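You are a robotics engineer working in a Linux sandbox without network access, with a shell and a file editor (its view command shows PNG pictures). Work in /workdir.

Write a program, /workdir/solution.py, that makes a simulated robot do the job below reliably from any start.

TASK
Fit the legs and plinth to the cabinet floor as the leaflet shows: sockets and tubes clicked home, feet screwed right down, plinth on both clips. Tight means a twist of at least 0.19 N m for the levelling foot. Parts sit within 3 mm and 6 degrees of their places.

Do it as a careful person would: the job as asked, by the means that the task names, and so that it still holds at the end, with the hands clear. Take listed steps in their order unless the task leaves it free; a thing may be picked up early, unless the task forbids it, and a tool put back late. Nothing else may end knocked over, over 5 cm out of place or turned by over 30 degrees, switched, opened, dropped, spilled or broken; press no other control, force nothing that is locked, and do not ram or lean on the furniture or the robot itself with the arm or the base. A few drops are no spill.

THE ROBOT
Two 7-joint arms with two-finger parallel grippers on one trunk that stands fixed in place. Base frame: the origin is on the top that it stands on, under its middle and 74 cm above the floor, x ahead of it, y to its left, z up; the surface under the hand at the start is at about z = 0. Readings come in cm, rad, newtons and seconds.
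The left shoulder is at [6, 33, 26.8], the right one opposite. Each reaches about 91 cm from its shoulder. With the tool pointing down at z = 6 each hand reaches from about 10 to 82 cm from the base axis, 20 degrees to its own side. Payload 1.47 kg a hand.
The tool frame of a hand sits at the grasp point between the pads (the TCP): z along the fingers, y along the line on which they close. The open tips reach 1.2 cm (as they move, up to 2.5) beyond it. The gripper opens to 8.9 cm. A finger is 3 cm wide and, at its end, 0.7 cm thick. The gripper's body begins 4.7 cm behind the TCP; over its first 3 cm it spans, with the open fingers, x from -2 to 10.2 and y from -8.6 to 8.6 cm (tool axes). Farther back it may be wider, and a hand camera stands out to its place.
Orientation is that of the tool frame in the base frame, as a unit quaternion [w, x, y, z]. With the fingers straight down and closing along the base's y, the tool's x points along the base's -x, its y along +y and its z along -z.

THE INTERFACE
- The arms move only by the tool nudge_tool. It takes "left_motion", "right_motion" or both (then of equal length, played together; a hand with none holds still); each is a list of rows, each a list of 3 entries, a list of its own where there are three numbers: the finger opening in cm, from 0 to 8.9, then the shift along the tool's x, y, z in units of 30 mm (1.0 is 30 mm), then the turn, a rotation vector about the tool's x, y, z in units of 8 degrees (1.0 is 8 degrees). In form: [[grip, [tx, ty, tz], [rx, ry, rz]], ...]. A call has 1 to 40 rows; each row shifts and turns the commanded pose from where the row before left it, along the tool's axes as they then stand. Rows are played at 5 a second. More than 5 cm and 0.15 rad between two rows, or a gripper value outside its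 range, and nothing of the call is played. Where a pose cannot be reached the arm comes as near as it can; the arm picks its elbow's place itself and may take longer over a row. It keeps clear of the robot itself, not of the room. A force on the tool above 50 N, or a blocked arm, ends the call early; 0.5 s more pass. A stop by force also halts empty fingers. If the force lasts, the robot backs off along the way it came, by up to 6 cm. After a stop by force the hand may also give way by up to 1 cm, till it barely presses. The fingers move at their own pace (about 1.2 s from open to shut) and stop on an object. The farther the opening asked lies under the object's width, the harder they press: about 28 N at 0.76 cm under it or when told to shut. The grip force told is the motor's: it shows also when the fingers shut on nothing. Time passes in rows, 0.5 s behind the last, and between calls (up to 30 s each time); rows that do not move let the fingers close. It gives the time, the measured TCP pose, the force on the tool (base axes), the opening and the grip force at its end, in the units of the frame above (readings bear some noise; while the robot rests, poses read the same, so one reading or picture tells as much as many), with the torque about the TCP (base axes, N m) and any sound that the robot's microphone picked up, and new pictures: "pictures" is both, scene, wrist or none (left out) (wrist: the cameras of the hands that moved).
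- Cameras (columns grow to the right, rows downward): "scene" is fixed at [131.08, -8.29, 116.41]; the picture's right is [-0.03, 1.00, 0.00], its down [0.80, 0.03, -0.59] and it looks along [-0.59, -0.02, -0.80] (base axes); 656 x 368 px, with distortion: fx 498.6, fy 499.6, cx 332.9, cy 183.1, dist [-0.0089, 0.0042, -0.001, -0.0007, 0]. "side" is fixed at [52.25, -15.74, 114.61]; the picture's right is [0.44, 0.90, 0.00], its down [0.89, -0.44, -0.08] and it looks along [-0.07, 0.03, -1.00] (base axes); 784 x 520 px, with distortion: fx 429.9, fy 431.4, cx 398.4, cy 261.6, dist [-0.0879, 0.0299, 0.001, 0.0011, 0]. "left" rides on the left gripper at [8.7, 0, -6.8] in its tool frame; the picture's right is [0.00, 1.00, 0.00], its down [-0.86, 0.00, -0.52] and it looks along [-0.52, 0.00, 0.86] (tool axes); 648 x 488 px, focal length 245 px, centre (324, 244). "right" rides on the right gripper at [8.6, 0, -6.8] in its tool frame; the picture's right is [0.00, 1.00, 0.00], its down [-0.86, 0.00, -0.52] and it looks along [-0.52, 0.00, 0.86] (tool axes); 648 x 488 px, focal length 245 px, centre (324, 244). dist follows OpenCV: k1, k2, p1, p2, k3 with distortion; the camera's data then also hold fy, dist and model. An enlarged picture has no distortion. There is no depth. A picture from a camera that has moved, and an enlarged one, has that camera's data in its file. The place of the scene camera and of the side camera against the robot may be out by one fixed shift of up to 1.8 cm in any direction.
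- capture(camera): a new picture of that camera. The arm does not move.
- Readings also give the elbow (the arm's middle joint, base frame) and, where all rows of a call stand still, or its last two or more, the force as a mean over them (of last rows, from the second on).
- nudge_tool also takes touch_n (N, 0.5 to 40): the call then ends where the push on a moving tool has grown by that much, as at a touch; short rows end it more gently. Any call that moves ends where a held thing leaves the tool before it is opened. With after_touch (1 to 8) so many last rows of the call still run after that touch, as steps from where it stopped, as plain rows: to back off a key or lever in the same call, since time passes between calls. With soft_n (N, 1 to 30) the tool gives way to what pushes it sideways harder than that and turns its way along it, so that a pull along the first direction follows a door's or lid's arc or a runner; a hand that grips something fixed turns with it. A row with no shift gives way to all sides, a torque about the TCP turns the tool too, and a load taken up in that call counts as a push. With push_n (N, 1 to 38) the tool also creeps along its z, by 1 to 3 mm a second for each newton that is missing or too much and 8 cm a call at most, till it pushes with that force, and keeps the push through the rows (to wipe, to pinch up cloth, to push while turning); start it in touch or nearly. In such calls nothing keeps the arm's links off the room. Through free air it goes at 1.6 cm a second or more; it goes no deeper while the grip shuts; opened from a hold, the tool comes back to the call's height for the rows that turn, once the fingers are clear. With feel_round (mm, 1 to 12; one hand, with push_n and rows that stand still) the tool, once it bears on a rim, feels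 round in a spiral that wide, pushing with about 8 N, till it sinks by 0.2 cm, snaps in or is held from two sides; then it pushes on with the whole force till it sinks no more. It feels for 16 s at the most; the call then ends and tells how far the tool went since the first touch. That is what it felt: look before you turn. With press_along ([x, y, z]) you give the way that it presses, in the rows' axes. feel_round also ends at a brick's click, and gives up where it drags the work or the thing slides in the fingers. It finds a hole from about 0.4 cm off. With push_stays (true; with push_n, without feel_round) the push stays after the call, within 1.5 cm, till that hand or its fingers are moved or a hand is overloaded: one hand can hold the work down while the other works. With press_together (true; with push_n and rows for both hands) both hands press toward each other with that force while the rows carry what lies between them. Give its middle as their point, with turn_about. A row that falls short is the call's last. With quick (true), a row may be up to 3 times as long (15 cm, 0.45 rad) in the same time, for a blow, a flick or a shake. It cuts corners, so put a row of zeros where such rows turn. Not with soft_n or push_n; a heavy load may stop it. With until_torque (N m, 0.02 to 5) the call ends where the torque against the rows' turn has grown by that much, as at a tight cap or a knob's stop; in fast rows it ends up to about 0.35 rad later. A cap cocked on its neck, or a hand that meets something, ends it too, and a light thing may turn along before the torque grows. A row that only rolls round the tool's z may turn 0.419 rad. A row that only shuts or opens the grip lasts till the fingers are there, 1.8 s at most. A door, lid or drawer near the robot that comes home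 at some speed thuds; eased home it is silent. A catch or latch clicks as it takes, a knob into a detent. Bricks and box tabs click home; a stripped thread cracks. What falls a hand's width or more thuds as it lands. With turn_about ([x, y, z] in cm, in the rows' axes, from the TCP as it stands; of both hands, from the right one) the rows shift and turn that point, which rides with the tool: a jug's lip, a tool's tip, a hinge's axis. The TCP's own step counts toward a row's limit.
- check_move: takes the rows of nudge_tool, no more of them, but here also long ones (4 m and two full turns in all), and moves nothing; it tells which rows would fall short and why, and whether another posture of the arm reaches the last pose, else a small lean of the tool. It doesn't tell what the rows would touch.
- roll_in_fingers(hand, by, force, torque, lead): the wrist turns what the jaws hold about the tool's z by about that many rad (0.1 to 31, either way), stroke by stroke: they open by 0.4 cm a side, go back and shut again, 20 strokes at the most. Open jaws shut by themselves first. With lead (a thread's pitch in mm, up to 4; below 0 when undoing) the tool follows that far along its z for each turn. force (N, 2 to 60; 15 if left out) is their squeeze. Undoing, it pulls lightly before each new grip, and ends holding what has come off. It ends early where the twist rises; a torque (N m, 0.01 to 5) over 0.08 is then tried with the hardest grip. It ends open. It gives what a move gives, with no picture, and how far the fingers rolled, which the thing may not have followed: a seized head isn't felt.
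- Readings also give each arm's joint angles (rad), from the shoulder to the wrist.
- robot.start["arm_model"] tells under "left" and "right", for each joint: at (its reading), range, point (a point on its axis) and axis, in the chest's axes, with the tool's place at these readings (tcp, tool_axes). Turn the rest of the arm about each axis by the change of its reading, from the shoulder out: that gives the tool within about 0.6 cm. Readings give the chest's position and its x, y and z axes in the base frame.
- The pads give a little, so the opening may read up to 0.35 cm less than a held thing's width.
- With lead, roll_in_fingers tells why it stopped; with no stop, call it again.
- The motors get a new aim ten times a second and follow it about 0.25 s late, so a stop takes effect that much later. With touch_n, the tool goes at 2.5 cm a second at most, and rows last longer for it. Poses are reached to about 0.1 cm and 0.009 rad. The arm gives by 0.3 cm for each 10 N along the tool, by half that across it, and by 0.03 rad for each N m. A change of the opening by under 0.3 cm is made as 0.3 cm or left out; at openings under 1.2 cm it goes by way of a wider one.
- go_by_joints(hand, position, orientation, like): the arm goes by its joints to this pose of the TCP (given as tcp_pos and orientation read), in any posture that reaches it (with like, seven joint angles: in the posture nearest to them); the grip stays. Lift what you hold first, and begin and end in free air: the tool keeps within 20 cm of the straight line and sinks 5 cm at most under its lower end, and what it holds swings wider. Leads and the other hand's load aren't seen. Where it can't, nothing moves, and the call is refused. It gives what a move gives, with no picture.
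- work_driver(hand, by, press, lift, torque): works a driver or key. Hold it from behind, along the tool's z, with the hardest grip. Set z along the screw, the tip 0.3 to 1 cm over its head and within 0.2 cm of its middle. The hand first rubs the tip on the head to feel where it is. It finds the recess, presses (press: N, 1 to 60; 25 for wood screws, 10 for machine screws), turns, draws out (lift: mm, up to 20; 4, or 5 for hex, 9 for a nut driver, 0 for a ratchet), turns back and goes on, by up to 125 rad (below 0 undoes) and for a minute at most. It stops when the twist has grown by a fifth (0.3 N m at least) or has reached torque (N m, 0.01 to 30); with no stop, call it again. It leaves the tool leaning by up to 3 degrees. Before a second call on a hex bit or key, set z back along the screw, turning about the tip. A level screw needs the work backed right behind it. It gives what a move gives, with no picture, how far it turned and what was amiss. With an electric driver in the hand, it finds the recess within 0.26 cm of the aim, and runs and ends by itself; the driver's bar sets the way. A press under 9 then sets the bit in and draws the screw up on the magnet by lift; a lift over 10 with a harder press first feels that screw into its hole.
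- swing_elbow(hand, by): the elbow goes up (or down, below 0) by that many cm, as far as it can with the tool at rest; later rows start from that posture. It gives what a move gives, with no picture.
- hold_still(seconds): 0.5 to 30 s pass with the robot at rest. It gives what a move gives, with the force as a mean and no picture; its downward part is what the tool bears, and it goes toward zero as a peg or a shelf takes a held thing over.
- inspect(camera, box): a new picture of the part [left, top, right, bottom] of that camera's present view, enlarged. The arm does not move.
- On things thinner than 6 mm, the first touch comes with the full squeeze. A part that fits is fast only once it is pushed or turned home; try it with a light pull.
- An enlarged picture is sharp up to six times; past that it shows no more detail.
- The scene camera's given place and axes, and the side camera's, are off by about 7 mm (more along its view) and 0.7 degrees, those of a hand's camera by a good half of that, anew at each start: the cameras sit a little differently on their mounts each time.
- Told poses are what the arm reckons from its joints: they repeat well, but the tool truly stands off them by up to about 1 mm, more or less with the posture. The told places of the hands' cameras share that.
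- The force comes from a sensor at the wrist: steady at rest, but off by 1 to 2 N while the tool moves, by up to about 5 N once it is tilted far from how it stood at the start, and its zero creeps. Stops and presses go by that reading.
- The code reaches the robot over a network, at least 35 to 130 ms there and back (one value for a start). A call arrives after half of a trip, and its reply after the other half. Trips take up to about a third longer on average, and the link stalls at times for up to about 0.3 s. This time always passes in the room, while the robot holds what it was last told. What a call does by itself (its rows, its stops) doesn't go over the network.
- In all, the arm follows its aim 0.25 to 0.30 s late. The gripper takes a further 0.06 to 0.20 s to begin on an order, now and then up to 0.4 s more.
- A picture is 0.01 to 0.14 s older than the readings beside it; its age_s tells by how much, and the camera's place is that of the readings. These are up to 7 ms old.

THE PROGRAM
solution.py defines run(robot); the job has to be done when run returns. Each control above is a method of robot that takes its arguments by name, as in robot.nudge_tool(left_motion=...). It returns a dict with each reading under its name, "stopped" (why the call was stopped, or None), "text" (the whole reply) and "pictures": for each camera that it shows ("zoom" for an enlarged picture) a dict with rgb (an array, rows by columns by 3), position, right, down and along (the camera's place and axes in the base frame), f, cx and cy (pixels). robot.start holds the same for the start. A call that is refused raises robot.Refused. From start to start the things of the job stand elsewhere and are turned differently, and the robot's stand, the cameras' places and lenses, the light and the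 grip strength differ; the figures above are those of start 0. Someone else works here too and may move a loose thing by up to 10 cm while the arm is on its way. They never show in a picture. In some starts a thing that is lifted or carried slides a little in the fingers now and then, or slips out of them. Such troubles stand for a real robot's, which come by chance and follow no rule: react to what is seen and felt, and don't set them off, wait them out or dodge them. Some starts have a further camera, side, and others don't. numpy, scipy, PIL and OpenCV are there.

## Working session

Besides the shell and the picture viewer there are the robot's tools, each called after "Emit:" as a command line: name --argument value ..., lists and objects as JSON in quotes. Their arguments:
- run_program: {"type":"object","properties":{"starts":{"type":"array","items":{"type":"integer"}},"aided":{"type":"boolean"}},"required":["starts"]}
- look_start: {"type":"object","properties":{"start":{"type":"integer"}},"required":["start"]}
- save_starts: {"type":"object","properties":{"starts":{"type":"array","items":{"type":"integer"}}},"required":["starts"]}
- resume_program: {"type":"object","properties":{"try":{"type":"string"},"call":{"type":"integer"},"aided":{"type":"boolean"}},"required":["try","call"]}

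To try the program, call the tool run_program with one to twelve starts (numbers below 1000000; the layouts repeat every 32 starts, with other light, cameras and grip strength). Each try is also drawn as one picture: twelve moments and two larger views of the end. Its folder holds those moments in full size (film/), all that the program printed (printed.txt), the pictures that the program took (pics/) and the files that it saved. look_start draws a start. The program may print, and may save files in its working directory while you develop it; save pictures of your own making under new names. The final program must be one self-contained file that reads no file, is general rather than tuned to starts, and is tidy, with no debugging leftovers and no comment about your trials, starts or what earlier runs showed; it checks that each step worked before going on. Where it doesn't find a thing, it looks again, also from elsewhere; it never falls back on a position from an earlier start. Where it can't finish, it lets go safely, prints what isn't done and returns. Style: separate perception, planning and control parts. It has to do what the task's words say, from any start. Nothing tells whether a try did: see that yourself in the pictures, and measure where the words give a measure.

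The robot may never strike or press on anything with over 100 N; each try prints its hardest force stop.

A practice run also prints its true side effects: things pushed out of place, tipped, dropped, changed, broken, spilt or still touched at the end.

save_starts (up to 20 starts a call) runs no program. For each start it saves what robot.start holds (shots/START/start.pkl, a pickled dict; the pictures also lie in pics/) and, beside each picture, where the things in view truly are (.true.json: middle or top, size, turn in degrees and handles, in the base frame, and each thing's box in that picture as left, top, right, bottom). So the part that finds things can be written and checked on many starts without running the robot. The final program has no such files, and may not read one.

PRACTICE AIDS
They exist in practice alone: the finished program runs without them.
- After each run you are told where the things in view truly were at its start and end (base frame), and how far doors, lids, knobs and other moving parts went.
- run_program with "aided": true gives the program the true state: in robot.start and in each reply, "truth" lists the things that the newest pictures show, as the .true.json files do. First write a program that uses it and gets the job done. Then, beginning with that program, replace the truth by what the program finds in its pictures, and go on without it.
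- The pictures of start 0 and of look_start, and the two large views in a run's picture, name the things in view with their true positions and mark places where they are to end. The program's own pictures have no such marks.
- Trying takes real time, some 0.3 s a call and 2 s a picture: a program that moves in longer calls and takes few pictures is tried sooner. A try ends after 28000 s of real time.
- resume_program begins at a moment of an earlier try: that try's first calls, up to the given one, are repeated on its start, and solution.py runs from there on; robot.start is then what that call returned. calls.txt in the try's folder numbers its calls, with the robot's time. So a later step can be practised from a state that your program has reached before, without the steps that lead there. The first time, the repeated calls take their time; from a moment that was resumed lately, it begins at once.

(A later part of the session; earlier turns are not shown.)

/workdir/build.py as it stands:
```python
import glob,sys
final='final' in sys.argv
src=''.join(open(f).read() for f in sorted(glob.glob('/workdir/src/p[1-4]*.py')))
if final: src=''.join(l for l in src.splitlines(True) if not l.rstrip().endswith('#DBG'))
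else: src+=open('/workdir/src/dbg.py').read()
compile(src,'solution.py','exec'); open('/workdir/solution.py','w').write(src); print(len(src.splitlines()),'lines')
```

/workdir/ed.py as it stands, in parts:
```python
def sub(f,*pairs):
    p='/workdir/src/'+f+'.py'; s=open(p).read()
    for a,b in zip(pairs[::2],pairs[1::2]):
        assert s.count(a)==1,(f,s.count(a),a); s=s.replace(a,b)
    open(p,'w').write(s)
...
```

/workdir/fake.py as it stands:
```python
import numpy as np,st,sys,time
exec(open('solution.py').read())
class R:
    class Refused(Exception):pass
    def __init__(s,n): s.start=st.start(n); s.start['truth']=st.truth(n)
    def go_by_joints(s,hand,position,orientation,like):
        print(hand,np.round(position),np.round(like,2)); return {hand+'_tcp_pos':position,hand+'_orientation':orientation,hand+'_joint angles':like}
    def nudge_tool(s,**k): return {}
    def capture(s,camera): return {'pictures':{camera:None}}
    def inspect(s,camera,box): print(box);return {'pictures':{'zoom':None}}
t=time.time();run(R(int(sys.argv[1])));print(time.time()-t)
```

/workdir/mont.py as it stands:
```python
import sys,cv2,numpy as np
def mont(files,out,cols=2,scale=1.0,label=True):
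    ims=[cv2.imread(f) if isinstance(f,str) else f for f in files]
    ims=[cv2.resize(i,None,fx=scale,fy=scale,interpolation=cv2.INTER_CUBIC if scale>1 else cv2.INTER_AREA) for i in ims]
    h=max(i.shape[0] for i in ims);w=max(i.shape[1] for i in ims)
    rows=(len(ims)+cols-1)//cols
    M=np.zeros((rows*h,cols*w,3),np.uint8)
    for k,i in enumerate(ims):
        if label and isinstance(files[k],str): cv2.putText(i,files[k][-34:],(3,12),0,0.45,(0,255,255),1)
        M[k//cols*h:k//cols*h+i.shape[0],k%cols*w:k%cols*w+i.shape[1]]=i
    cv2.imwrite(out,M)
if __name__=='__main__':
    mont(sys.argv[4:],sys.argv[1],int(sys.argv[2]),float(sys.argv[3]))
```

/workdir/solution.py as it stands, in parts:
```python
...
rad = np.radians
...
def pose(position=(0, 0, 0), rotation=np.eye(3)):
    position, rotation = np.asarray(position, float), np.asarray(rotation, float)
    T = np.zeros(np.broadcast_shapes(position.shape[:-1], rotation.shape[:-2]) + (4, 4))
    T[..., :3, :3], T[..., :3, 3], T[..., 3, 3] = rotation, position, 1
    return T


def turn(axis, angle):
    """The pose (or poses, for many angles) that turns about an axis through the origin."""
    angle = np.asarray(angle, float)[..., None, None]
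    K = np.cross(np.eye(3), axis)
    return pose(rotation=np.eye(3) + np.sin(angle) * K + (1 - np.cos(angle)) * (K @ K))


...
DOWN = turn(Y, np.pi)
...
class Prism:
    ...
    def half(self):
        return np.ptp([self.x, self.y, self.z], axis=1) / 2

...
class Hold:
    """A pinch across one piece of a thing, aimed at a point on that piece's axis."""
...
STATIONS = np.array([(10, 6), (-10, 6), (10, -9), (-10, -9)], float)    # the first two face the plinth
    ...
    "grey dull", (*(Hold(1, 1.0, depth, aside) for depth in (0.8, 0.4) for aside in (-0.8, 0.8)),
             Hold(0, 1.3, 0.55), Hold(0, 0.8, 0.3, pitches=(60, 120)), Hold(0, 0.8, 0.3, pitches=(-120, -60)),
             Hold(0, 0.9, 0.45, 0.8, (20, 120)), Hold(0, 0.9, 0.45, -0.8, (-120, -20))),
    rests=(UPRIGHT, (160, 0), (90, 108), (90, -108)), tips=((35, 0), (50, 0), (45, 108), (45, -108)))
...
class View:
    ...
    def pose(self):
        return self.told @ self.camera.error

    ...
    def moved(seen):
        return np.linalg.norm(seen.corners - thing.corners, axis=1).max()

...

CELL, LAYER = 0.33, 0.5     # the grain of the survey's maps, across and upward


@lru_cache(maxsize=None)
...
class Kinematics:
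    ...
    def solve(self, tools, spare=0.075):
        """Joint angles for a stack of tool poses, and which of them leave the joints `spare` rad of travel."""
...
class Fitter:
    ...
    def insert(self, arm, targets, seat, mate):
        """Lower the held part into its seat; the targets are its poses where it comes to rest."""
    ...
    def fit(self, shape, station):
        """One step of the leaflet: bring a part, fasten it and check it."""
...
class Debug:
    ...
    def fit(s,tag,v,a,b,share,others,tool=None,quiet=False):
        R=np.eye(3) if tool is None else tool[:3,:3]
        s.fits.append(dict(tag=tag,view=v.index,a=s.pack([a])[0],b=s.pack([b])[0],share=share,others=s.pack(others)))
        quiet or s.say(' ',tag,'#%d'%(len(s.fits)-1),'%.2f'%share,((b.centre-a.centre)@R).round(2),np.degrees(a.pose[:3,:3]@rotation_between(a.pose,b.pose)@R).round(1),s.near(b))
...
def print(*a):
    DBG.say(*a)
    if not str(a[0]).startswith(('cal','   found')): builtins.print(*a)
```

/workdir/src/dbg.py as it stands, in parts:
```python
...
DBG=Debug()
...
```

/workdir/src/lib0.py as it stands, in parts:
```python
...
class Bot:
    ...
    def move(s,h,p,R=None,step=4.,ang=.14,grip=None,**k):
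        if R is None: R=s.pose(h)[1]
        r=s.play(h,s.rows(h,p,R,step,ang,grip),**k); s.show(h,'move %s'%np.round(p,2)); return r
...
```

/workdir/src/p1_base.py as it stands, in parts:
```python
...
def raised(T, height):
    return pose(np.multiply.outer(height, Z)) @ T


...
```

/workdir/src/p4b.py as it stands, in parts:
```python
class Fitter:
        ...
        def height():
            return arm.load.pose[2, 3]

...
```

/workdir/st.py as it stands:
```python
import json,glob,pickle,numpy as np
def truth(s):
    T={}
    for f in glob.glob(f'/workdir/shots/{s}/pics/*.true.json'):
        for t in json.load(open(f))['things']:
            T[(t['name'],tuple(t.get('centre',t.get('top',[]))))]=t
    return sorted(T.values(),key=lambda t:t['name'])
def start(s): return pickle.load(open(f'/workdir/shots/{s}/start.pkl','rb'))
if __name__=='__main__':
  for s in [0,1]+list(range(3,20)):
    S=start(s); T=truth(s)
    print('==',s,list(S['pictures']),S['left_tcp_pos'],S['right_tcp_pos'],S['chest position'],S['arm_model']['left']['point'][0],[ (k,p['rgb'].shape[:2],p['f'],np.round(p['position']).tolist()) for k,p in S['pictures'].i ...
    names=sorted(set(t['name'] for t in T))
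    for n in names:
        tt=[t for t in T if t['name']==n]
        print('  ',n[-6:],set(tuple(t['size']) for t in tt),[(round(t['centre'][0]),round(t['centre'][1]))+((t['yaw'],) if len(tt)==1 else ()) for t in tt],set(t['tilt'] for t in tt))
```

```bash
cd /workdir && sed -n 301,729p src/p4b.py
```

```text
        seen, share = fit_held(part, frame @ arm.tool, views, others, arm.knocked)
        for view in views: DBG.fit("held", view, part, seen, share, others, arm.tool, view is not views[0])  #DBG
        if share > 0.35:
            arm.load.pose = inverse(frame) @ seen.pose
            arm.held = inverse(arm.tool) @ arm.load.pose

    def watch(self, arm):
        """See with the other arm's camera how the plinth sits in the fingers; the legs tie the two arms together."""
        other = self.other(arm)
        legs = Thing(LEGS, self.panels[other.hand])
        shown = np.vstack([arm.load.corners, legs.corners])
        if views := self.tour(other, arm.load.centre, 2, details=[shown], span=46.0, slants=(40, 48, 56)):
            seen, share = fit_edges(legs, views, [arm.load], freedoms_of(LEGS, (X, Y, Z)), 0.4)
            DBG.fit("legs", views[0], legs, seen, share, [arm.load], arm.tool)  #DBG
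            self.note_hold(arm, views, (seen if share > 0.3 else legs).pose @ inverse(self.panels[arm.hand]))
        self.park(other)

    def sight(self, arm, mate):
        """See how the part sits in the fingers; gives by how much its mate is off from where it was expected."""
        if arm.load.shape is PLINTH:
            self.watch(arm)
            return np.zeros(3)
        view = arm.look(self.other(arm), np.vstack([thing.corners for thing in (arm.load, mate) if thing]))
        self.note_hold(arm, [view])
        if mate:
            others = self.without(mate, *self.of(PANEL))
            seen, share = fit_edges(mate, [view], others, freedoms_of(mate.shape, (X, Y)), 0.25)
            DBG.fit("mate", view, mate, seen, share, others, arm.tool)  #DBG
            if share > 0.62:
                return seen.centre - mate.centre
        return np.zeros(3)

    def hover(self, arm, targets, height, mate=None):
        """Bring the held part over one of the target poses; gives the tool pose that would put it there."""
        for _ in range(4):
            target = plan_put(self.space(arm), arm.joints, arm.held, arm.width, targets, height)
            if target is None:
                break
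            with suppress(Refusal):
                self.go_to(arm, raised(target, height) @ inverse(arm.held))
                tool = pose(self.sight(arm, mate)) @ nearest_alike(arm.load, target) @ inverse(arm.held)
                if arm.is_at(raised(tool, height), 0.7):
                    return tool
        raise Setback(f"the {arm.load.shape.name} cannot be brought to its place as it is held")

    def insert(self, arm, targets, seat, mate):
        """Lower the held part into its seat; the targets are its poses where it comes to rest."""
        def height():
            return arm.load.pose[2, 3]

        entered = seat.rest + min(0.5 * (seat.mouth - seat.rest), 0.5)
        for _ in range(3):
            tool = self.hover(arm, targets, seat.stroke, mate)
            arm.settle(raised(tool, seat.mouth + 0.5 - seat.rest))
            touched = arm.move(raised(tool, max(seat.mouth - 1.0 - seat.rest, -0.1)), step=0.15, touch=4)
            DBG.say(" enter", round(height(), 2), touched)  #DBG
            if height() > max(seat.mouth - 0.7, entered):
                arm.push(8, feel_round=4)
                tool = raised(arm.tool, seat.rest - height())
            if entered < height() < seat.mouth - 0.3:
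                arm.move(tool, step=0.4, touch=10)
            DBG.say(" in", round(height(), 2), arm.readings[arm.hand + "_contact_force"])  #DBG
            if height() < entered:
                return
            arm.knocked = True
            arm.move(raised(arm.tool, seat.rest + seat.stroke - height()), step=1.0)
        raise Setback(f"the {arm.load.shape.name} does not go into its place")

    def let_go(self, arm):
        """Open the fingers and lift them clear of the part, and of the leg that it is on."""
        top = max(thing.top[2] for thing in self.of(*SEATS)
                  if np.linalg.norm((thing.pose - arm.load.pose)[:2, 3]) < 1.0)
        arm.release()
        lowest = carry(arm.tool, hand_balls(arm.gap))[:, 2].min()
        arm.move(backed_off(arm.tool, np.clip(top + 1.5 - lowest, 2.0, 11.0)))

    def set_down(self, arm, targets):
        tool = self.hover(arm, targets, BACK_OFF)
        arm.move(raised(tool, 0.6), step=0.5, touch=4)
        arm.move(raised(tool, -0.1), step=0.15, touch=3)
        self.let_go(arm)

    def put_aside(self, arm):
        """Set down what the arm holds: the plinth in its rack, a small part wherever there is room."""
        part = arm.load
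        if part.shape is PLINTH:
            rack = raised(self.of(RACK)[0].pose, RACK_FLOOR)
            self.carry_low(arm, rack)
            return self.set_down(arm, rack[None])
        spots = free_spots(self.panels["right"], self.without(part), part.centre)
        for gap, rest, spot in itertools.product((0, 0.7, 1.5, 3), part.shape.rests, spots):    # fingertips may stand out
            targets = resting_poses(part.shape, rest, spot + gap * Z).reshape(-1, 4, 4)
            if plan_put(self.space(arm), arm.joints, arm.held, arm.width, targets, BACK_OFF) is not None:
                return self.set_down(arm, targets)
        raise Setback(f"there is no place to set the {part.shape.name} down")

    def stage(self, thing, serves):
        """Move a thing into the open, to a pose that `serves`; tells whether there was a way."""
        spots = free_spots(self.panels["right"], self.without(thing), thing.centre)
        if transfer := plan_staging(self.spaces(thing), thing, spots, serves):
            self.set_down(self.take(thing, transfer), look_alikes(thing.shape, transfer.target))
            self.doubted = []
            if thing.shape.tips and lean(transfer.target) > 0.1:
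                self.find_again(thing)
        return transfer is not None

    def shove(self, thing):
        """Push a thing that the fingers cannot get round into the open; tells whether there was a way."""
        for hand, space in self.spaces(thing).items():
            if stroke := plan_shove(space, self.panels[hand], thing):
                arm = self.active = self.arms[hand]
                DBG.say("shove", thing.shape.name, thing.centre.round(1), (stroke[1] - stroke[0])[:2, 3].round(1))  #DBG
                self.park(self.other(arm))
                arm.set_gap(0)
                self.go_to(arm, raised(stroke[0], BACK_OFF))
                self.doubted = [thing]
                if not arm.move(stroke[0], step=0.5, touch=5):
                    arm.move(stroke[1], step=0.3, touch=6)
                arm.move(raised(arm.tool, BACK_OFF))
                self.find_again(thing)
                return True
        return False

    def make_way(self, parts, targets, stroke):
        """Set one of the parts down where it can be taken to a target or, failing that, what is in their way."""
        def at_once(there):
            return plan_transfer(self.spaces(part), there, targets, stroke)

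        def in_two_moves(there):
            floor = there.corners[:, 2].min()
            return plan_staging(self.spaces(part), there, [np.r_[there.centre[:2], floor]], at_once)

        def out_of_the_way(there):
            return lean(there.pose) < lean(thing.pose) + 0.1 and distance(there.pose, thing.pose) > 8

        def nearness(thing):
            return min(np.linalg.norm(thing.centre - part.centre) for part in parts)

        for serves, part in itertools.product((at_once, in_two_moves), parts):
            if part.shape in SMALL and self.stage(part, serves):
                return
        for thing in sorted(self.loose(SMALL), key=nearness):
            if nearness(thing) < 14 and self.stage(thing, out_of_the_way):
                return
        if any(part.shape in SMALL and self.shove(part) for part in parts):
            return
        for arm in self.arms.values():
            arm.barred.clear()
        self.doubted = parts[:1]
        raise Setback(f"no {parts[0].shape.name} can be taken where it lies")

    def clear_place(self, fitted):
        """Move loose parts away from where this one is to be."""
        for thing in self.loose(SMALL):
            if thing in self.things and overlap(thing, fitted) > -1.0:
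                if not self.stage(thing, lambda there: overlap(there, fitted) < -1.5):
                    self.shove(thing)

    def choose(self, shape, station):
        """A loose part for this station and the transfer that brings it there; parts are restaged if need be."""
        def merit(part, transfer):
            lies_on_something = part.corners[:, 2].min() > 0.8
            return transfer.merit + 0.03 * (transfer.hand == self.active.hand) + lies_on_something

        seat = SEATS[shape]
        targets = look_alikes(shape, self.place_of(shape, station, "right", seat.rest))
        self.clear_place(Thing(shape, targets[0]))
        for _ in range(4):
            self.search_widely(shape)
            if shape is TUBE:
                self.study_tubes()
            plans = [(thing, transfer) for thing in self.loose([shape])
                     if (transfer := plan_transfer(self.spaces(thing), thing, targets, seat.stroke))]
            if plans:
                return max(plans, key=lambda plan: merit(*plan))
            self.make_way(self.loose([shape]), targets, seat.stroke)
        raise Setback(f"no way was found to bring a {shape.name} to its place")

    def bring(self, shape, station):
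        """Fetch a part and put it loosely into its place."""
        seat = SEATS[shape]
        thing, transfer = self.choose(shape, station)
        arm = self.take(thing, transfer)
        arm.clicks = 0
        for (kind, number), fitted in self.placed.items():
            fitted.pose[:2, 3] = self.place_of(kind, number, arm.hand, 0)[:2, 3]
        place = self.place_of(shape, station, arm.hand, seat.rest)
        mate = {SOCKET: Thing(HOLE_GROUP, raised(place, PANEL_TOP - seat.rest)), PLINTH: None,
                TUBE: self.placed.get((SOCKET, station))}.get(shape, self.placed.get((TUBE, station)))
        self.insert(arm, look_alikes(shape, place, 5), seat, mate)
        self.placed[shape, station], self.doubted = thing, []
        if shape is PLINTH:
            arm.settle(self.centring(place) @ arm.tool)
        self.let_go(arm)
        thing.pose = place

    # ---- fastening

    def reject(self, thing, complaint):
        """A part does not sit as it should: count it as loose again, and as one to be looked for."""
        step = next(step for step, part in self.placed.items() if part is thing)
        del self.placed[step]
        if step not in self.to_do:
            self.to_do.insert(0, step)
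        self.doubted = [thing]
        raise Setback(f"the {thing.shape.name} {complaint}")

    def click_home(self, thing):
        """Press on a socket's or tube's rim with the fingertips until it snaps in."""
        wall = thing.shape.pieces[0]
        arm, tool = self.go_over(thing, round(wall.half[0] + wall.bore - 0.8, 1))
        arm.clicks = 0
        on_rim = arm.move(raised(tool, -1.6), step=0.3, touch=4) and arm.is_at(raised(tool, -1.0), 0.6)
        z0 = arm.tool[2, 3]  #DBG
        for force in (25, 31, 38):
            if on_rim and not arm.clicks:
                arm.push(force, soft_n=2)
                DBG.say(" press", force, arm.clicks, round(z0 - tool[2, 3], 2), round(arm.tool[2, 3] - tool[2, 3], 2))  #DBG
        if on_rim and not arm.clicks:
            arm.move(raised(arm.tool, -0.25), step=0.04, touch=6)
        arm.move(raised(tool, 2.0))
        if not arm.clicks:
            self.reject(thing, "did not click")

    def screw_down(self, foot):
        """Run the foot down its thread in long strokes, then tighten it."""
        width, seat = 2 * FOOT.pieces[0].half[0], SEATS[FOOT]
        arm, tool = self.go_over(foot, width + 1.0)
        arm.move(raised(tool, -2.4), step=0.5, touch=6)
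        to_turn = 2 * np.pi * ((foot.pose[2, 3] - seat.home) / THREAD_PITCH - 0.45)
        while to_turn > 0.1:
            way = arm.kinematics.signs[6]
            arm.set_gap(width + 1.0)
            arm.roll(-2.7 - way * arm.joints[6])
            arm.settle(pose([*tool[:2, 3], arm.tool[2, 3]]) @ turn(Z, heading(arm.tool) + np.pi) @ DOWN)
            arm.set_gap(width - 1.0)
            stopped = arm.roll(min(to_turn, 5.4), push_n=4, until_torque=0.2)["stopped"]
            DBG.say(" stroke", (arm.tool - tool)[:3, 3].round(2), arm.joints[6], arm.readings[arm.hand + "_torque"], arm.readings[arm.hand + "_contact_force"], stopped)  #DBG
            to_turn = 0 if stopped else to_turn - 5.4
        foot.pose[2, 3] = seat.home
        arm.set_gap(width + 1.0)
        arm.roll(-1.5 - arm.kinematics.signs[6] * arm.joints[6])
        reply = arm.call("roll_in_fingers", hand=arm.hand, by=25, force=20, torque=TIGHT, lead=10 * THREAD_PITCH)
        DBG.say(" roll", (arm.tool - tool)[:3, 3].round(2), reply["stopped"], reply["text"][-45:])  #DBG
        arm.asked_gap = float(width + 1.2)
        arm.move(raised(arm.tool, 5.0))
        if "torque asked" not in (reply["stopped"] or ""):
            raise Setback("the foot did not come tight")

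    def measure(self, thing):
        """Look closely at a part in its seat and note just where it sits; tells whether it was seen there."""
        for arm in (self.arms["right"], self.arms["left"]):
            views = self.tour(arm, thing.top, 3, details=[thing.corners], span=27.0)
            seen, share = fit_seated(thing, views, self.without(thing))
            for view in views: DBG.fit("meas", view, thing, seen, share, self.without(thing), self.panels[arm.hand], view is not views[0])  #DBG
            if share > 0.45 and distance(seen.pose, thing.pose) < 0.5:
                thing.pose = seen.pose
                return True
        return False

    def aim_clip(self, station):
        """Turn a clip by its pin until that points straight at the plinth's side."""
        def askew():
            return rotation_between(clip.pose, goal)[2]

        clip, goal = self.placed[CLIP, station], self.place_of(CLIP, station, "right", SEATS[CLIP].home)
        for allowed in rad([2.5, 2.5, 4.5]):
            if not self.measure(clip):
                self.reject(clip, "is not on its tube")
            if abs(askew()) < allowed:
                return
            if transfer := plan_transfer(self.spaces(clip), clip, goal[None], BACK_OFF, BY_THE_PIN):
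                with suppress(Refusal):
                    self.seize(clip, transfer).settle(clip.pose @ turn(Z, askew()) @ transfer.grasp)
                    self.let_go(self.active)
                    clip.pose = goal.copy()
        raise Setback("a clip's pin does not point at the plinth's side")

    def locate_legs(self):
        """Take the panel's pose anew from its legs: it has play in its frame, and the screwing shifts it."""
        legs = Thing(LEGS, self.panels["right"])
        views = self.tour(self.arms["right"], legs.top, 3, details=[legs.corners], span=32.0)
        seen, share = fit_resting(legs, views, self.of(PLINTH, CLIP), 0.4)
        for view in views: DBG.fit("LEGS", view, legs, seen, share, [], None, view is not views[0])  #DBG
        if share > 0.4:
            self.panels["right"] = seen.pose

    def ready_clips(self):
        """Aim both clips for the plinth; a plinth that has missed them goes back to its rack first."""
        rack = raised(self.of(RACK)[0].pose, RACK_FLOOR)
        for plinth in self.loose([PLINTH]):
            if distance(plinth.pose, self.place_of(PLINTH, 0, "right", PANEL_TOP)) < 8:
                if transfer := plan_transfer(self.spaces(plinth), plinth, rack[None], BACK_OFF):
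                    self.put_aside(self.seize(plinth, transfer))
                    self.find_plinth(plinth)
        self.locate_legs()
        for station in range(2):
            self.aim_clip(station)

    def check_seated(self, thing):
        """Look whether a part stands where it was fastened."""
        view = self.active.look(self.other(self.active), thing.corners)
        seen, share = fit_resting(thing, [view], self.without(thing), 0.6)
        DBG.fit("seat", view, thing, seen, share, self.without(thing))  #DBG
        if not (share > 0.5 and distance(seen.pose, thing.pose) < 0.4 or self.measure(thing)):
            self.reject(thing, "is not in its place")

    def check_plinth(self, plinth):
        """Look whether both pins stand in the plinth's eyes."""
        clips = [self.placed[CLIP, n] for n in range(2)]
        if not self.measure(plinth):
            self.reject(plinth, "is not in its place")
        for clip in clips:
            self.measure(clip)
        pins = np.array([apply(clip.pose, PIN_OUT * Y) for clip in clips])
        eyes = apply(plinth.pose, grid(STATIONS[:2, 0], [-EYE_OUT], [0]))
        DBG.say(" pin-eye", (pins - eyes).round(2).tolist())  #DBG
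        if np.linalg.norm((pins - eyes)[:, :2], axis=1).max() > 0.8:
            self.reject(plinth, "is not on both pins")

    def align_plinth(self, plinth):
        """Slide the plinth along, the clips turning with it, until it is midway between the legs."""
        for allowed in (0.15, 0.15, 0.25):
            self.check_plinth(plinth)
            shift = self.centring(plinth.pose)
            DBG.say(" off centre", shift[:3, 3].round(2))  #DBG
            if distance(shift, pose()) < allowed:
                return
            if transfer := plan_transfer(self.spaces(plinth), plinth, plinth.pose[None], BACK_OFF):
                arm = self.seize(plinth, transfer)
                arm.settle(shift @ arm.tool)
                self.let_go(arm)
                plinth.pose = self.centring(plinth.pose) @ plinth.pose
        raise Setback("the plinth is not midway between the legs")

    def fit(self, shape, station):
        """One step of the leaflet: bring a part, fasten it and check it."""
        if (shape, station) not in self.placed:
            if shape is PLINTH:
                self.ready_clips()
            self.bring(shape, station)
        thing = self.placed[shape, station]
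        if shape in (SOCKET, TUBE) and not self.active.clicks:
            self.click_home(thing)
        elif shape is FOOT:
            self.screw_down(thing)
        thing.pose[2, 3] = SEATS[shape].home
        if shape is CLIP:
            self.aim_clip(station)
        elif shape is PLINTH:
            self.align_plinth(thing)
        else:
            self.check_seated(thing)

    # ---- the whole job

    def search_the_work(self, shape, station):
        """A part that is found nowhere else may have fallen into its place, or onto what has been fitted."""
        seat, panel = SEATS[shape], self.panels["right"]
        thing = Thing(shape, self.place_of(shape, station, self.active.hand, seat.rest if shape is FOOT else seat.home))
        if self.measure(thing):
            self.placed[shape, station] = thing
        else:
            views = self.tour(self.arms["right"], apply(panel, 6 * Z), 5, span=34.0)
            thing = views and find_perched(shape, views, panel, self.things)
        if thing:
            self.things.append(thing)
            self.missing.remove(shape)

    def recover(self, shape, station):
        """After a setback: put down what is held, and look again for what may have moved."""
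        if self.active.load in self.placed.values():
            self.let_go(self.active)
        elif self.active.load:
            self.put_aside(self.active)
        while self.doubted:
            thing = self.doubted.pop()
            if thing in self.loose():
                self.find_again(thing)
        if shape in self.missing and (shape, station) not in self.placed:
            self.search_the_work(shape, station)

    def next_step(self):
        """The next step in the leaflet's order; stations far from the parts come first."""
        shape = self.to_do[0][0]
        parts = [thing.pose for thing in self.loose([shape])]
        return max((step for step in self.to_do if step[0] is shape),
                   key=lambda step: sum(distance(self.place_of(*step, "right", 0), part) for part in parts))

    def work(self):
        DBG.resume(self)  #DBG
        self.survey()
        while self.to_do:
            DBG.checkpoint(self)  #DBG
            step = self.next_step()
            for attempts_left in range(7, -1, -1):
                try:
                    self.recover(*step)
                    self.fit(*step)
                    break
                except Setback as setback:
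                    if not attempts_left or isinstance(setback, DeadEnd):
                        raise
                    print(f"Trying again: {setback}.")
            self.to_do.remove(step)

    def withdraw(self):
        """Set down gently whatever is still held, and take both hands away from the work."""
        for arm in (self.active, self.other(self.active)):
            with suppress(Setback):
                if arm.load:
                    arm.move(raised(arm.tool, -arm.tool[2, 3]), step=0.5, touch=4)
            with suppress(Setback):
                if arm.load:
                    self.let_go(arm)
            with suppress(Setback):
                self.park(arm)


def run(robot):
    fitter = Fitter(robot)
    try:
        fitter.work()
    except Setback as setback:
        print(f"Giving up: {setback}.")
        print("Not done:", ", ".join(f"{shape.name} {station + 1}" for shape, station in fitter.to_do))
    finally:
        DBG.end(fitter)  #DBG
        fitter.withdraw()
```

```bash
cd /workdir && cat src/dbg.py | head -60; for f in src/p[1-4]*.py; do awk -v f=$f 'length>120 && !/#DBG$/ {print f":"NR": "length": "$0}' $f; done; python3 -c "import pyflakes" 2>&1; cat ed.py; sed -n 1,60p tmp/fake.py
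```

```text
import pickle, os, sys, time, builtins
class Debug:
    def __init__(s): s.n=0; s.views=[]; s.fits=[]; s.t=0; s.truth=None; s.f=None; s.notes=[]; s.tiles=[]
    def say(s,*a):
        if s.f is None: s.f=open('dbg.txt','w')
        builtins.print('%d t%.0f'%(s.n,s.t),*a,file=s.f,flush=True)
    def call(s,arm,control,k,r):
        s.n+=1; s.t=r.get('t',s.t)
        if s.t>2100 and not hasattr(s,'late'): s.late=1; raise DeadEnd('DEBUG time limit')
        if r.get('truth'): s.truth=r['truth']
        if control in('capture','inspect'): return
        ex=[l for l in r['text'].split('\n') if not l.startswith(('left_','right_','left j','right j','t:','chest','stopped','stops so far'))]
        if ex or (r['stopped'] and not('touch_n' in k and 'as much as was asked' in r['stopped'])): s.say('   >',control,(r['stopped'] or '').split('; the commanded')[0].split('hand): ')[-1][:200],' | '.join(ex)[:300])
        if control=='go_by_joints' and np.abs(arm.joints-k['like']).max()>.35: s.say('   > DEV',np.round(k['like'],2),arm.joints)
    def view(s,v,arm,P):
        v.index=len(s.views); s.views.append(dict(P={k:x for k,x in P.items() if k!='rgb'},jpg=cv2.imencode('.jpg',P['rgb'],[cv2.IMWRITE_JPEG_QUALITY,97,cv2.IMWRITE_JPEG_SAMPLING_FACTOR,cv2.IMWRITE_JPEG_SAMPLING_FACTOR_444])[1],hand=arm.hand,gap=v.gap,arms=v.arms,tool=arm.tool,joints=arm.joints,truth=s.truth,call=s.n)); return v
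    def pack(s,T): return [(t.shape.name,t.pose.copy()) for t in T]
    def near(s,t):
        c=[x for x in s.truth or [] if t.shape.name in x['name'].replace('plinth clip','clip') and 'centre' in x]
        if not c: return ''
        x=min(c,key=lambda x:np.linalg.norm(x['centre']-t.centre)); return 'true%s tilt %s'%((x['centre']-t.centre).round(2),x['tilt'])
    def fit(s,tag,v,a,b,share,others,tool=None,quiet=False):
        R=np.eye(3) if tool is None else tool[:3,:3]
        s.fits.append(dict(tag=tag,view=v.index,a=s.pack([a])[0],b=s.pack([b])[0],share=share,others=s.pack(others)))
        quiet or s.say(' ',tag,'#%d'%(len(s.fits)-1),'%.2f'%share,((b.centre-a.centre)@R).round(2),np.degrees(a.pose[:3,:3]@rotation_between(a.pose,b.pose)@R).round(1),s.near(b))
    def search(s,F,views,middle): s.notes.append(dict(call=s.n,views=[v.index for v in views],middle=middle,things=s.pack(F.things),missing=[m.name for m in F.missing]))
    def world(s,F): s.say('world',len(F.loose()),'missing',[m.name for m in F.missing],'views',len(s.views))
    def state(s,F):
        return dict(things=s.pack(F.things),panels=F.panels,studied=[i for i,t in enumerate(F.things) if t in F.studied],missing=[m.name for m in F.missing],placed={(k[0].name,k[1]):F.things.index(t) for k,t in F.placed.items()},to_do=[(a.name,b) for a,b in F.to_do],cams={h:vars(a.camera) for h,a in F.arms.items()},gaps={h:a.asked_gap for h,a in F.arms.items()})
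    def checkpoint(s,F):
        s.say('CHECKPOINT',F.to_do[0][0].name); s.__dict__.setdefault('cps',{})[s.n]=pickle.loads(pickle.dumps(s.state(F)))
    def prepare(s,robot,r):
        if r['t']>5: r['pictures']={h:robot.capture(camera=h)['pictures'][h] for h in HANDS}
    def resume(s,F):
        if F.arms['left'].readings['t']<5: return
        d,n=open('/workdir/tmp/resume.txt').read().split(); st=pickle.load(open('/workdir/runs/%s/dbg.pkl'%d,'rb'))['cps'][int(n)]; s.n=int(n)+2
        s.restore(F,st); F.survey=lambda:None
    def restore(s,F,st):
        SH={x.name:x for x in globals().values() if isinstance(x,Shape)}
        F.things=[Thing(SH[a],b) for a,b in st['things']]; F.panels=st['panels']; F.studied=[F.things[i] for i in st.get('studied',[])]; F.missing=[SH[m] for m in st['missing']]
        F.placed={(SH[k[0]],k[1]):F.things[i] for k,i in st['placed'].items()}; F.to_do=[(SH[a],b) for a,b in st['to_do']]
        for h,a in F.arms.items(): vars(a.camera).update(st['cams'][h]); a.asked_gap=st['gaps'][h]
    def maybe_drop(s,arm,q):
        p=float(open('/workdir/tmp/drop.txt').read()); rng=np.random.default_rng(int(s.t*1000))
        if not(arm.load and arm.load.shape in SMALL) or np.abs(q-arm.joints).max()<.15 or rng.random()>p: return
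        arm.swing(arm.joints+rng.uniform(.15,.95)*(q-arm.joints)); s.say('SABOTAGE',arm.load.shape.name,arm.load.centre.round(1))
        arm.play([[min(arm.width+2,8.9),STILL,STILL],[min(arm.width+2,8.9),STILL,STILL],[arm.asked_gap,STILL,STILL]])
    def end(s,F):
        import resource; s.say('END',resource.getrusage(0).ru_maxrss//1000,'MB'); pickle.dump(dict(views=s.views,fits=s.fits,notes=s.notes,cps=s.__dict__.get('cps',{}),end=s.state(F)),open('dbg.pkl','wb'))
DBG=Debug()
def print(*a):
    DBG.say(*a)
    if not str(a[0]).startswith(('cal','   found')): builtins.print(*a)
src/p1_base.py:279: 123:     "dark", (Hold(0, 3.1, 1.3), Hold(0, 3.5, 0.9), Hold(0, 3.7, 0.5), Hold(0, 3.1, 0.6, 0.8, (30, 90)), Hold(1, 1.2, 0.8)),
src/p1_base.py:312: 127: LEGS = Shape("legs", tuple(cylinder(*size, tuple(at)) for at in STATIONS for size in ((1.555, 6.6, 12.8), (2.79, 15.7, 16.3))))
src/p2b.py:90: 121:         move = np.linalg.solve(shifts.T @ shifts + 0.3 * damping, shifts.T @ shifts @ move)     # drop what no edge shows
src/p2b.py:136: 121:         return (fit[1] - 0.3) * in_sight - (0.04 if knocked or len(views) > 1 else 0.13) * np.sqrt(min(moved(fit[0]), 3))
src/p2c.py:57: 122:                 like, weight = (cv2.warpPerspective(image, warp, self.size, flags=cv2.WARP_INVERSE_MAP | cv2.INTER_LINEAR)
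src/p3a.py:190: 121:     effort = np.abs(postures[0] - joints).sum(axis=1) - 4 * room[0] + 10 * np.maximum(np.abs(postures[0, :, 6]) - 2.4, 0)
src/p3b.py:46: 124:     spins = [spin for spin in range(0, 360, 10 if piece.round else 90) if 2 * piece.half[1 - spin // 90 % 2] < width + 0.01]
src/p4a.py:8: 122: PARKING = {"left": pose([28, 52, 36]) @ turn(Z, rad(220)) @ DOWN, "right": pose([38, -42, 38]) @ turn(Z, rad(165)) @ DOWN}
src/p4a.py:153: 125:             box = np.r_[np.clip(pixels.min(axis=0) - 25, 0, lens.size - 60), np.clip(pixels.max(axis=0) + 25, 60, lens.size)]
src/p4b.py:391: 122:         for gap, rest, spot in itertools.product((0, 0.7, 1.5, 3), part.shape.rests, spots):    # fingertips may stand out
Traceback (most recent call last):
  File "<string>", line 1, in <module>
    import pyflakes
ModuleNotFoundError: No module named 'pyflakes'
def sub(f,*pairs):
    p='/workdir/src/'+f+'.py'; s=open(p).read()
    for a,b in zip(pairs[::2],pairs[1::2]):
        assert s.count(a)==1,(f,s.count(a),a); s=s.replace(a,b)
    open(p,'w').write(s)
def between(f,a,b,new):
    p='/workdir/src/'+f+'.py'; s=open(p).read(); assert s.count(a)==1,(f,s.count(a),a); i=s.index(a); j=s.index(b,i+1) if b else len(s)
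    open(p,'w').write(s[:i]+new+s[j:])
# kinematic dry run of the whole control flow from a logged first checkpoint: fake.py RUN...
exec(open('/workdir/dev.py').read())
exec(open('src/dbg.py').read()); P=builtins.print
from multiprocessing import Pool
class Quiet:
    def __getattr__(s,k): return lambda *a,**kw:None
DBG=Quiet(); OUT=[]
def print(*a): OUT.append(' '.join(map(str,a)))
def put(s,q,T=None):
    T=s.kinematics.frames(q)[-1] if T is None else T
    s.readings.update({s.hand+'_joint angles':q,s.hand+'_tcp_pos':T[:3,3],s.hand+'_orientation':np.roll(Rotation.from_matrix(T[:3,:3]).as_quat(),1)})
    if s.load: s.load.pose=s.tool@s.held
def move(s,goal,step=2,touch=None):
    q,ok=s.kinematics.solve(goal[None],spare=-0.03)
    if not ok[0]: OUT.append('unreach %s %s'%(s.hand,goal[:3,3].round()))
    put(s,q[0],goal); return False
def set_gap(s,g): s.asked_gap=g; s.readings[s.hand+'_finger_gap']=g
def grasp(s,t,h,w): set_gap(s,w); s.load,s.held,s.width=t,h,w
Arm.swing=put; Arm.move=move; Arm.set_gap=set_gap; Arm.grasp=grasp; Arm.look=lambda *a:1
def fit_resting(t,v,*a): return t,0.8*bool(len(v))
fit_seated=fit_edges=fit_resting
def fit_held(t,*a): return t,.8
def has_gone(*a): return False
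def tell_ends(t,v,o): return [t.pose,t.pose],np.ones((len(v),2))
class Dry(Fitter):
    def click_home(s,t): a,T=s.go_over(t,2.8); a.move(raised(T,2))
    def screw_down(s,t): a,T=s.go_over(t,6.6); a.move(raised(T,2))
    def find_again(s,t):
        if t.shape is CLIP and .1<lean(t.pose)<1: t.pose=pose([*t.centre[:2],apply(t.pose,CLIP.vertices)[:,2].min()])@turn(Z,heading(t.pose))@CLIP.lying(UPRIGHT)
    def stage(s,t,serves):
        r=Fitter.stage(s,t,serves)
        if r: OUT.append('staged '+t.shape.name)
        return r
    def tour(s,arm,target,count,*a,**k):
        v=Fitter.tour(s,arm,target,count,*a,**k)
        if len(v)<count: OUT.append('few views %s %s %d'%(arm.hand,target.round(),len(v)))
        return v
def world(d):
    class R: start=st.start(0)
    F=Dry(R); C=pickle.load(open('/workdir/runs/%s/dbg.pkl'%d,'rb'))['cps']; Debug().restore(F,C[min(C)])
    for a in F.arms.values(): put(a,a.parked)
    if not F.of(EASEL): l=F.of(LEAFLET)[0]; F.things.append(Thing(EASEL,pose(l.pose[:3,3]*(1,1,0))@turn(Z,heading(l.pose))))
    F.survey=lambda:None; return F
def one(d):
    OUT.clear(); t=time.time(); F=world(d)
    if F.missing: return
    try: F.work()
    except Setback as e: OUT.append('FAIL %s'%e)
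    P(d,'%.0fs'%(time.time()-t),' | '.join(OUT[:9]),flush=True)
if __name__=='__main__':
    with Pool(2) as p: p.map(one,sys.argv[1:],1)
```

```bash
cd /workdir && cp -r src tmp/src_033pre && cat > tmp/tidy.py <<'EOF'
import sys; sys.path.insert(0,'/workdir')
from ed import *
sub('p1_base',
'''    "dark", (Hold(0, 3.1, 1.3), Hold(0, 3.5, 0.9), Hold(0, 3.7, 0.5), Hold(0, 3.1, 0.6, 0.8, (30, 90)), Hold(1, 1.2, 0.8)),
''','''    "dark", (Hold(0, 3.1, 1.3), Hold(0, 3.5, 0.9), Hold(0, 3.7, 0.5), Hold(0, 3.1, 0.6, 0.8, (30, 90)),
             Hold(1, 1.2, 0.8)),
''',
'''             Hold(0, 1.3, 0.55), Hold(0, 0.8, 0.3, pitches=(60, 120)), Hold(0, 0.8, 0.3, pitches=(-120, -60)),
             Hold(0, 0.9, 0.45, 0.8, (20, 120))''','''                  Hold(0, 1.3, 0.55), Hold(0, 0.8, 0.3, pitches=(60, 120)), Hold(0, 0.8, 0.3, pitches=(-120, -60)),
                  Hold(0, 0.9, 0.45, 0.8, (20, 120))''',
'''for at in STATIONS for size in ((1.555, 6.6, 12.8), (2.79, 15.7, 16.3))))''',
'''for at in STATIONS
                           for size in ((1.555, 6.6, 12.8), (2.79, 15.7, 16.3))))''')
sub('p2b',
'''        move = np.linalg.solve(shifts.T @ shifts + 0.3 * damping, shifts.T @ shifts @ move)     # drop what no edge shows''',
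'''        move = np.linalg.solve(shifts.T @ shifts + 0.3 * damping, shifts.T @ shifts @ move)  # drop what no edge shows''',
'''        return (fit[1] - 0.3) * in_sight - (0.04 if knocked or len(views) > 1 else 0.13) * np.sqrt(min(moved(fit[0]), 3))''',
'''        doubt = 0.04 if knocked or len(views) > 1 else 0.13
        return (fit[1] - 0.3) * in_sight - doubt * np.sqrt(min(moved(fit[0]), 3))''')
sub('p2c',
'''                like, weight = (cv2.warpPerspective(image, warp, self.size, flags=cv2.WARP_INVERSE_MAP | cv2.INTER_LINEAR)
''','''                like, weight = (cv2.warpPerspective(image, warp, self.size, flags=BACKWARD)
''',
'''CELL, LAYER = 0.33, 0.5     # the grain of the survey's maps, across and upward
''','''CELL, LAYER = 0.33, 0.5     # the grain of the survey's maps, across and upward
BACKWARD = cv2.WARP_INVERSE_MAP | cv2.INTER_LINEAR
''')
sub('p3a',
'''    effort = np.abs(postures[0] - joints).sum(axis=1) - 4 * room[0] + 10 * np.maximum(np.abs(postures[0, :, 6]) - 2.4, 0)
''','''    wound_up = np.maximum(np.abs(postures[0, :, 6]) - 2.4, 0)
    effort = np.abs(postures[0] - joints).sum(axis=1) - 4 * room[0] + 10 * wound_up
''')
sub('p3b',
'''    spins = [spin for spin in range(0, 360, 10 if piece.round else 90) if 2 * piece.half[1 - spin // 90 % 2] < width + 0.01]
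''','''    spins = [spin for spin in range(0, 360, 10 if piece.round else 90)
             if 2 * piece.half[1 - spin // 90 % 2] < width + 0.01]
''')
sub('p4a',
'''PARKING = {"left": pose([28, 52, 36]) @ turn(Z, rad(220)) @ DOWN, "right": pose([38, -42, 38]) @ turn(Z, rad(165)) @ DOWN}
''','''PARKING = {"left": pose([28, 52, 36]) @ turn(Z, rad(220)) @ DOWN,
           "right": pose([38, -42, 38]) @ turn(Z, rad(165)) @ DOWN}
''',
'''            box = np.r_[np.clip(pixels.min(axis=0) - 25, 0, lens.size - 60), np.clip(pixels.max(axis=0) + 25, 60, lens.size)]
''','''            box = np.r_[np.clip(pixels.min(axis=0) - 25, 0, lens.size - 60),
                        np.clip(pixels.max(axis=0) + 25, 60, lens.size)]
''')
sub('p4b',
'''        for gap, rest, spot in itertools.product((0, 0.7, 1.5, 3), part.shape.rests, spots):    # fingertips may stand out
''','''        gaps = 0, 0.7, 1.5, 3       # the fingertips may stand out below the part
        for gap, rest, spot in itertools.product(gaps, part.shape.rests, spots):
''')
import re
for f in ('p1_base','p2c','p3b'):
    p='/workdir/src/%s.py'%f; s=open(p).read(); open(p,'w').write(s.rstrip('\n')+'\n')
for f in ('p2a','p3a','p4a'):
    p='/workdir/src/%s.py'%f; s=open(p).read(); open(p,'w').write('\n\n'+s.lstrip('\n'))
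EOF
python3 tmp/tidy.py && python3 build.py final && awk 'length>120' solution.py | wc -l && grep -n "DBG\|dbg\|z0\|open(" solution.py; cat > tmp/lint.py <<'EOF'
import ast,collections,builtins,re
src=open('/workdir/solution.py').read(); T=ast.parse(src)
names=collections.Counter(re.findall(r'[A-Za-z_][A-Za-z_0-9]*',src))
defs=set()
for n in ast.walk(T):
    if isinstance(n,(ast.FunctionDef,ast.ClassDef)): defs.add(n.name)
    if isinstance(n,ast.Name) and isinstance(n.ctx,ast.Store): defs.add(n.id)
    if isinstance(n,ast.arg): defs.add(n.arg)
    if isinstance(n,ast.alias): defs.add(n.asname or n.name)
    if isinstance(n,ast.ExceptHandler) and n.name: defs.add(n.name)
print('defined once only',[d for d in defs if names[d]<2])
print('undefined',{n.id for n in ast.walk(T) if isinstance(n,ast.Name) and n.id not in defs and not hasattr(builtins,n.id)})
# unused locals / args
for f in ast.walk(T):
    if isinstance(f,ast.FunctionDef):
        st={n.id for n in ast.walk(f) if isinstance(n,ast.Name) and isinstance(n.ctx,ast.Store)}|{a.arg for a in f.args.args}
        ld={n.id for n in ast.walk(f) if isinstance(n,ast.Name) and isinstance(n.ctx,ast.Load)}
        u=st-ld-{'_','self'}
        if u: print(f.name,f.lineno,u)
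attrs=collections.Counter((n.attr,type(n.ctx).__name__) for n in ast.walk(T) if isinstance(n,ast.Attribute))
print('attr never read',[a for (a,c) in attrs if c=='Store' and (a,'Load') not in attrs])
print('triple blank', [i for i,l in enumerate(src.split('\n')) if src.split('\n')[i:i+3]==['']*3])
EOF
python3 tmp/lint.py; grep -n "#" solution.py | grep -v "====" | cut -c1-170
```

```text
2147 lines
0
defined once only ['run']
undefined set()
insert 1778 {'touched'}
attr never read []
triple blank []
19:# Geometry and the shapes of the things
112:    chamfer: float = 0.0    # by how much the bore widens at its top
113:    taper: float = 0.0      # by how much the outside narrows at its bottom
198:    height: float           # of the point
199:    depth: float            # from the point to the fingertips
200:    aside: float = 0.0      # from the point to the middle of the pads, along the tool's x
201:    pitches: tuple = (-180, 180)    # how far the tool may lean from the axis, in degrees
212:    colours: str = ""           # the shades that it may show, by name
214:    symmetry: int = 1           # equal turns about z; 0 for a round thing
215:    rests: tuple = (UPRIGHT,)   # how it can lie: leaning about x, after a turn about its z, in degrees
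216:    tips: tuple = ()            # leans from which it tips over to a more upright rest
217:    band: tuple = (0.3, 11)     # the heights at which it stands out from the table
269:STATIONS = np.array([(10, 6), (-10, 6), (10, -9), (-10, -9)], float)    # the first two face the plinth
274:PIN_OUT, EYE_OUT = 4.25, 1.89     # from the leg's axis to the clip's pin, and on to the plinth's middle
307:EASEL = Shape("top and back of the leaflet", (Prism((-23, 23), (12, 45), (0, 28.5)),))     # hands keep out of it
316:# In the panel's frame: the table's front edge, the part of the table that is searched, and what lies beyond its end.
326:    mouth: float    # where it begins to enter
327:    rest: float     # how far it sinks without force
329:    lead: float = 3.0   # how far above the mouth it is lined up
337:         FOOT: Seat(12.8, 12.3, 11.4), PLINTH: Seat(3.8, 1.8, 1.8, lead=0.6)}      # in the leaflet's order
339:TIGHT = 0.28        # N m
367:# Balls (x, y, z, radius) that wrap the robot with some room to spare.
397:# Perception
403:    told: np.ndarray                                                # its told pose in the tool frame
404:    error: np.ndarray = field(default_factory=pose)                 # from the told pose to the true one
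549:    tone = np.mean(whites[:len(whites) // 3], axis=0)       # the brightest ones may be washed out
592:STEPS = 16      # samples to each side of an edge
652:        move = np.linalg.solve(shifts.T @ shifts + 0.3 * damping, shifts.T @ shifts @ move)  # drop what no edge shows
717:    if shape is PLINTH:     # seen whole and from two sides, it shows small moves too
735:CELL, LAYER = 0.33, 0.5     # the grain of the survey's maps, across and upward
881:    poses = pose(spots, Rotation.random(24, rng).as_matrix()[:, None])      # each row is improved by itself
895:# Planning
949:PLENTY = 1.5        # clearances above this are not told apart
950:ARMS_APART = 8.2    # the robot keeps its arms this far from each other
951:OFF_COLUMN = 14.3   # and the middle of a palm this far from the axis of its arm's column
1088:BACK_OFF = 5.0              # from the grasp up to where the hand looks at the part
1089:STEEPEST = rad(62)          # the most that the tool leans from pointing down
1097:    grasp: np.ndarray       # the tool's pose in the thing's frame
1143:    if hold in BY_THE_PIN:      # the fingers have to close along the way that the pin swings
1189:        put_costs += 0.1 * np.maximum(grasps[:, :3, 0] @ targets[:, 2, :3].T, 0)    # a camera on top sees less
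1197:            ease = worth(rooms) - np.maximum(np.abs(postures[:, 0]) - 1.7, 0)       # the mast bars the way backward
1293:# Control
1311:        self.knocked = False    # whether the load has met something since it was taken
1312:        self.barred = []        # postures that the arm could not get to
1313:        self.load, self.held, self.width = None, None, 0.0     # the thing held, its pose in the tool frame, its width
1369:            if "left the tool" in (stopped or ""):      # the fingers still hold it, or only came off a rim
1456:        self.panels = {}        # the panel's pose as each arm reckons it
1458:        self.placed = {}        # (shape, station) -> the thing that was put there
1459:        self.doubted = []       # things that may not be where they were last seen
1460:        self.studied = []       # tubes whose ends have been told apart
1461:        self.active = self.arms["right"]    # the arm that last took something
1464:    # ---- getting about
1520:    # ---- finding things
1646:    # ---- moving parts
1670:        if thing.shape is PLINTH:       # it is seen best from as high as the arm reaches
1730:                self.go_to(arm, arm.tool)       # brings the elbow back up
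1821:        gaps = 0, 0.7, 1.5, 3       # the fingertips may stand out below the part
1927:    # ---- fastening
2076:    # ---- the whole job
```

```bash
cd /workdir && python3 - <<'EOF'
from ed import *
sub('p4b','''            touched = arm.move(raised(tool, max(seat.mouth - 1.0''','''            arm.move(raised(tool, max(seat.mouth - 1.0''',
'''round(height(), 2), touched)  #DBG''','''round(height(), 2))  #DBG''')
EOF
python3 build.py && ls runs | tail -12 && cat dev.py | head -20
```

```text
2238 lines
031_start75
031_start77
032_start20
032_start21
032_start22
032_start23
032_start24
032_start25
032_start26
032_start27
032_start28
032_start29
import pickle,sys,time,glob,json,numpy as np,cv2
sys.path.insert(0,"/workdir")
from mont import mont
import st
for f in sorted(glob.glob('/workdir/src/p[1-4]*.py')): exec(compile(open(f).read(),f,'exec'))
np.set_printoptions(precision=2,suppress=True,linewidth=170)
def toolof(r,h): return pose(r[h+'_tcp_pos'],Rotation.from_quat(np.roll(r[h+'_orientation'],-1)).as_matrix())
def campose(P): return pose(P['position'],np.array([P['right'],P['down'],P['along']]).T)
def survey_log(s):
    S=st.start(s); K={h:Kinematics(S['arm_model'][h],np.array(S['chest position'])) for h in HANDS}
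    cams={h:Camera(inverse(toolof(S,h))@campose(S['pictures'][h])) for h in HANDS}
    V=[]
    for h,tag,P,r in pickle.load(open(f'/workdir/runs/008_start{s}/log.pkl','rb')):
        o=HANDS[1-HANDS.index(h)]
        arms=np.vstack([*K[o].balls(r[o+'_joint angles']),carry(toolof(r,o),hand_balls(8.9)),K[h].balls(r[h+'_joint angles'])[0]])
        v=View(P,cams[h],r[h+'_finger_gap'],arms); v.hand,v.tag,v.r=h,tag,r; V.append(v)
    return cams,V,K
def calibrated(s):
    cams,V,K=survey_log(s); P={}
    for h in HANDS: P[h]=calibrate(cams[h],[v for v in V if v.hand==h],rad(135))
```

```bash
cd /workdir && time python3 tmp/fake.py 032_start20 032_start23 032_start26 032_start29 && python3 build.py final && python3 tmp/lint.py && cp solution.py tmp/final_033.py && cp -r src tmp/src_033 && tail -25 solution.py
```

```text
032_start20 12s 
032_start23 13s 
032_start26 12s staged tube
032_start29 14s 
2147 lines
defined once only ['run']
undefined set()
attr never read []
triple blank []
                    print(f"Trying again: {setback}.")
            self.to_do.remove(step)

    def withdraw(self):
        """Set down gently whatever is still held, and take both hands away from the work."""
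        for arm in (self.active, self.other(self.active)):
            with suppress(Setback):
                if arm.load:
                    arm.move(raised(arm.tool, -arm.tool[2, 3]), step=0.5, touch=4)
            with suppress(Setback):
                if arm.load:
                    self.let_go(arm)
            with suppress(Setback):
                self.park(arm)


def run(robot):
    fitter = Fitter(robot)
    try:
        fitter.work()
    except Setback as setback:
        print(f"Giving up: {setback}.")
        print("Not done:", ", ".join(f"{shape.name} {station + 1}" for shape, station in fitter.to_do))
    finally:
        fitter.withdraw()
real	0m27.154s
user	0m49.983s
sys	0m0.500s
```

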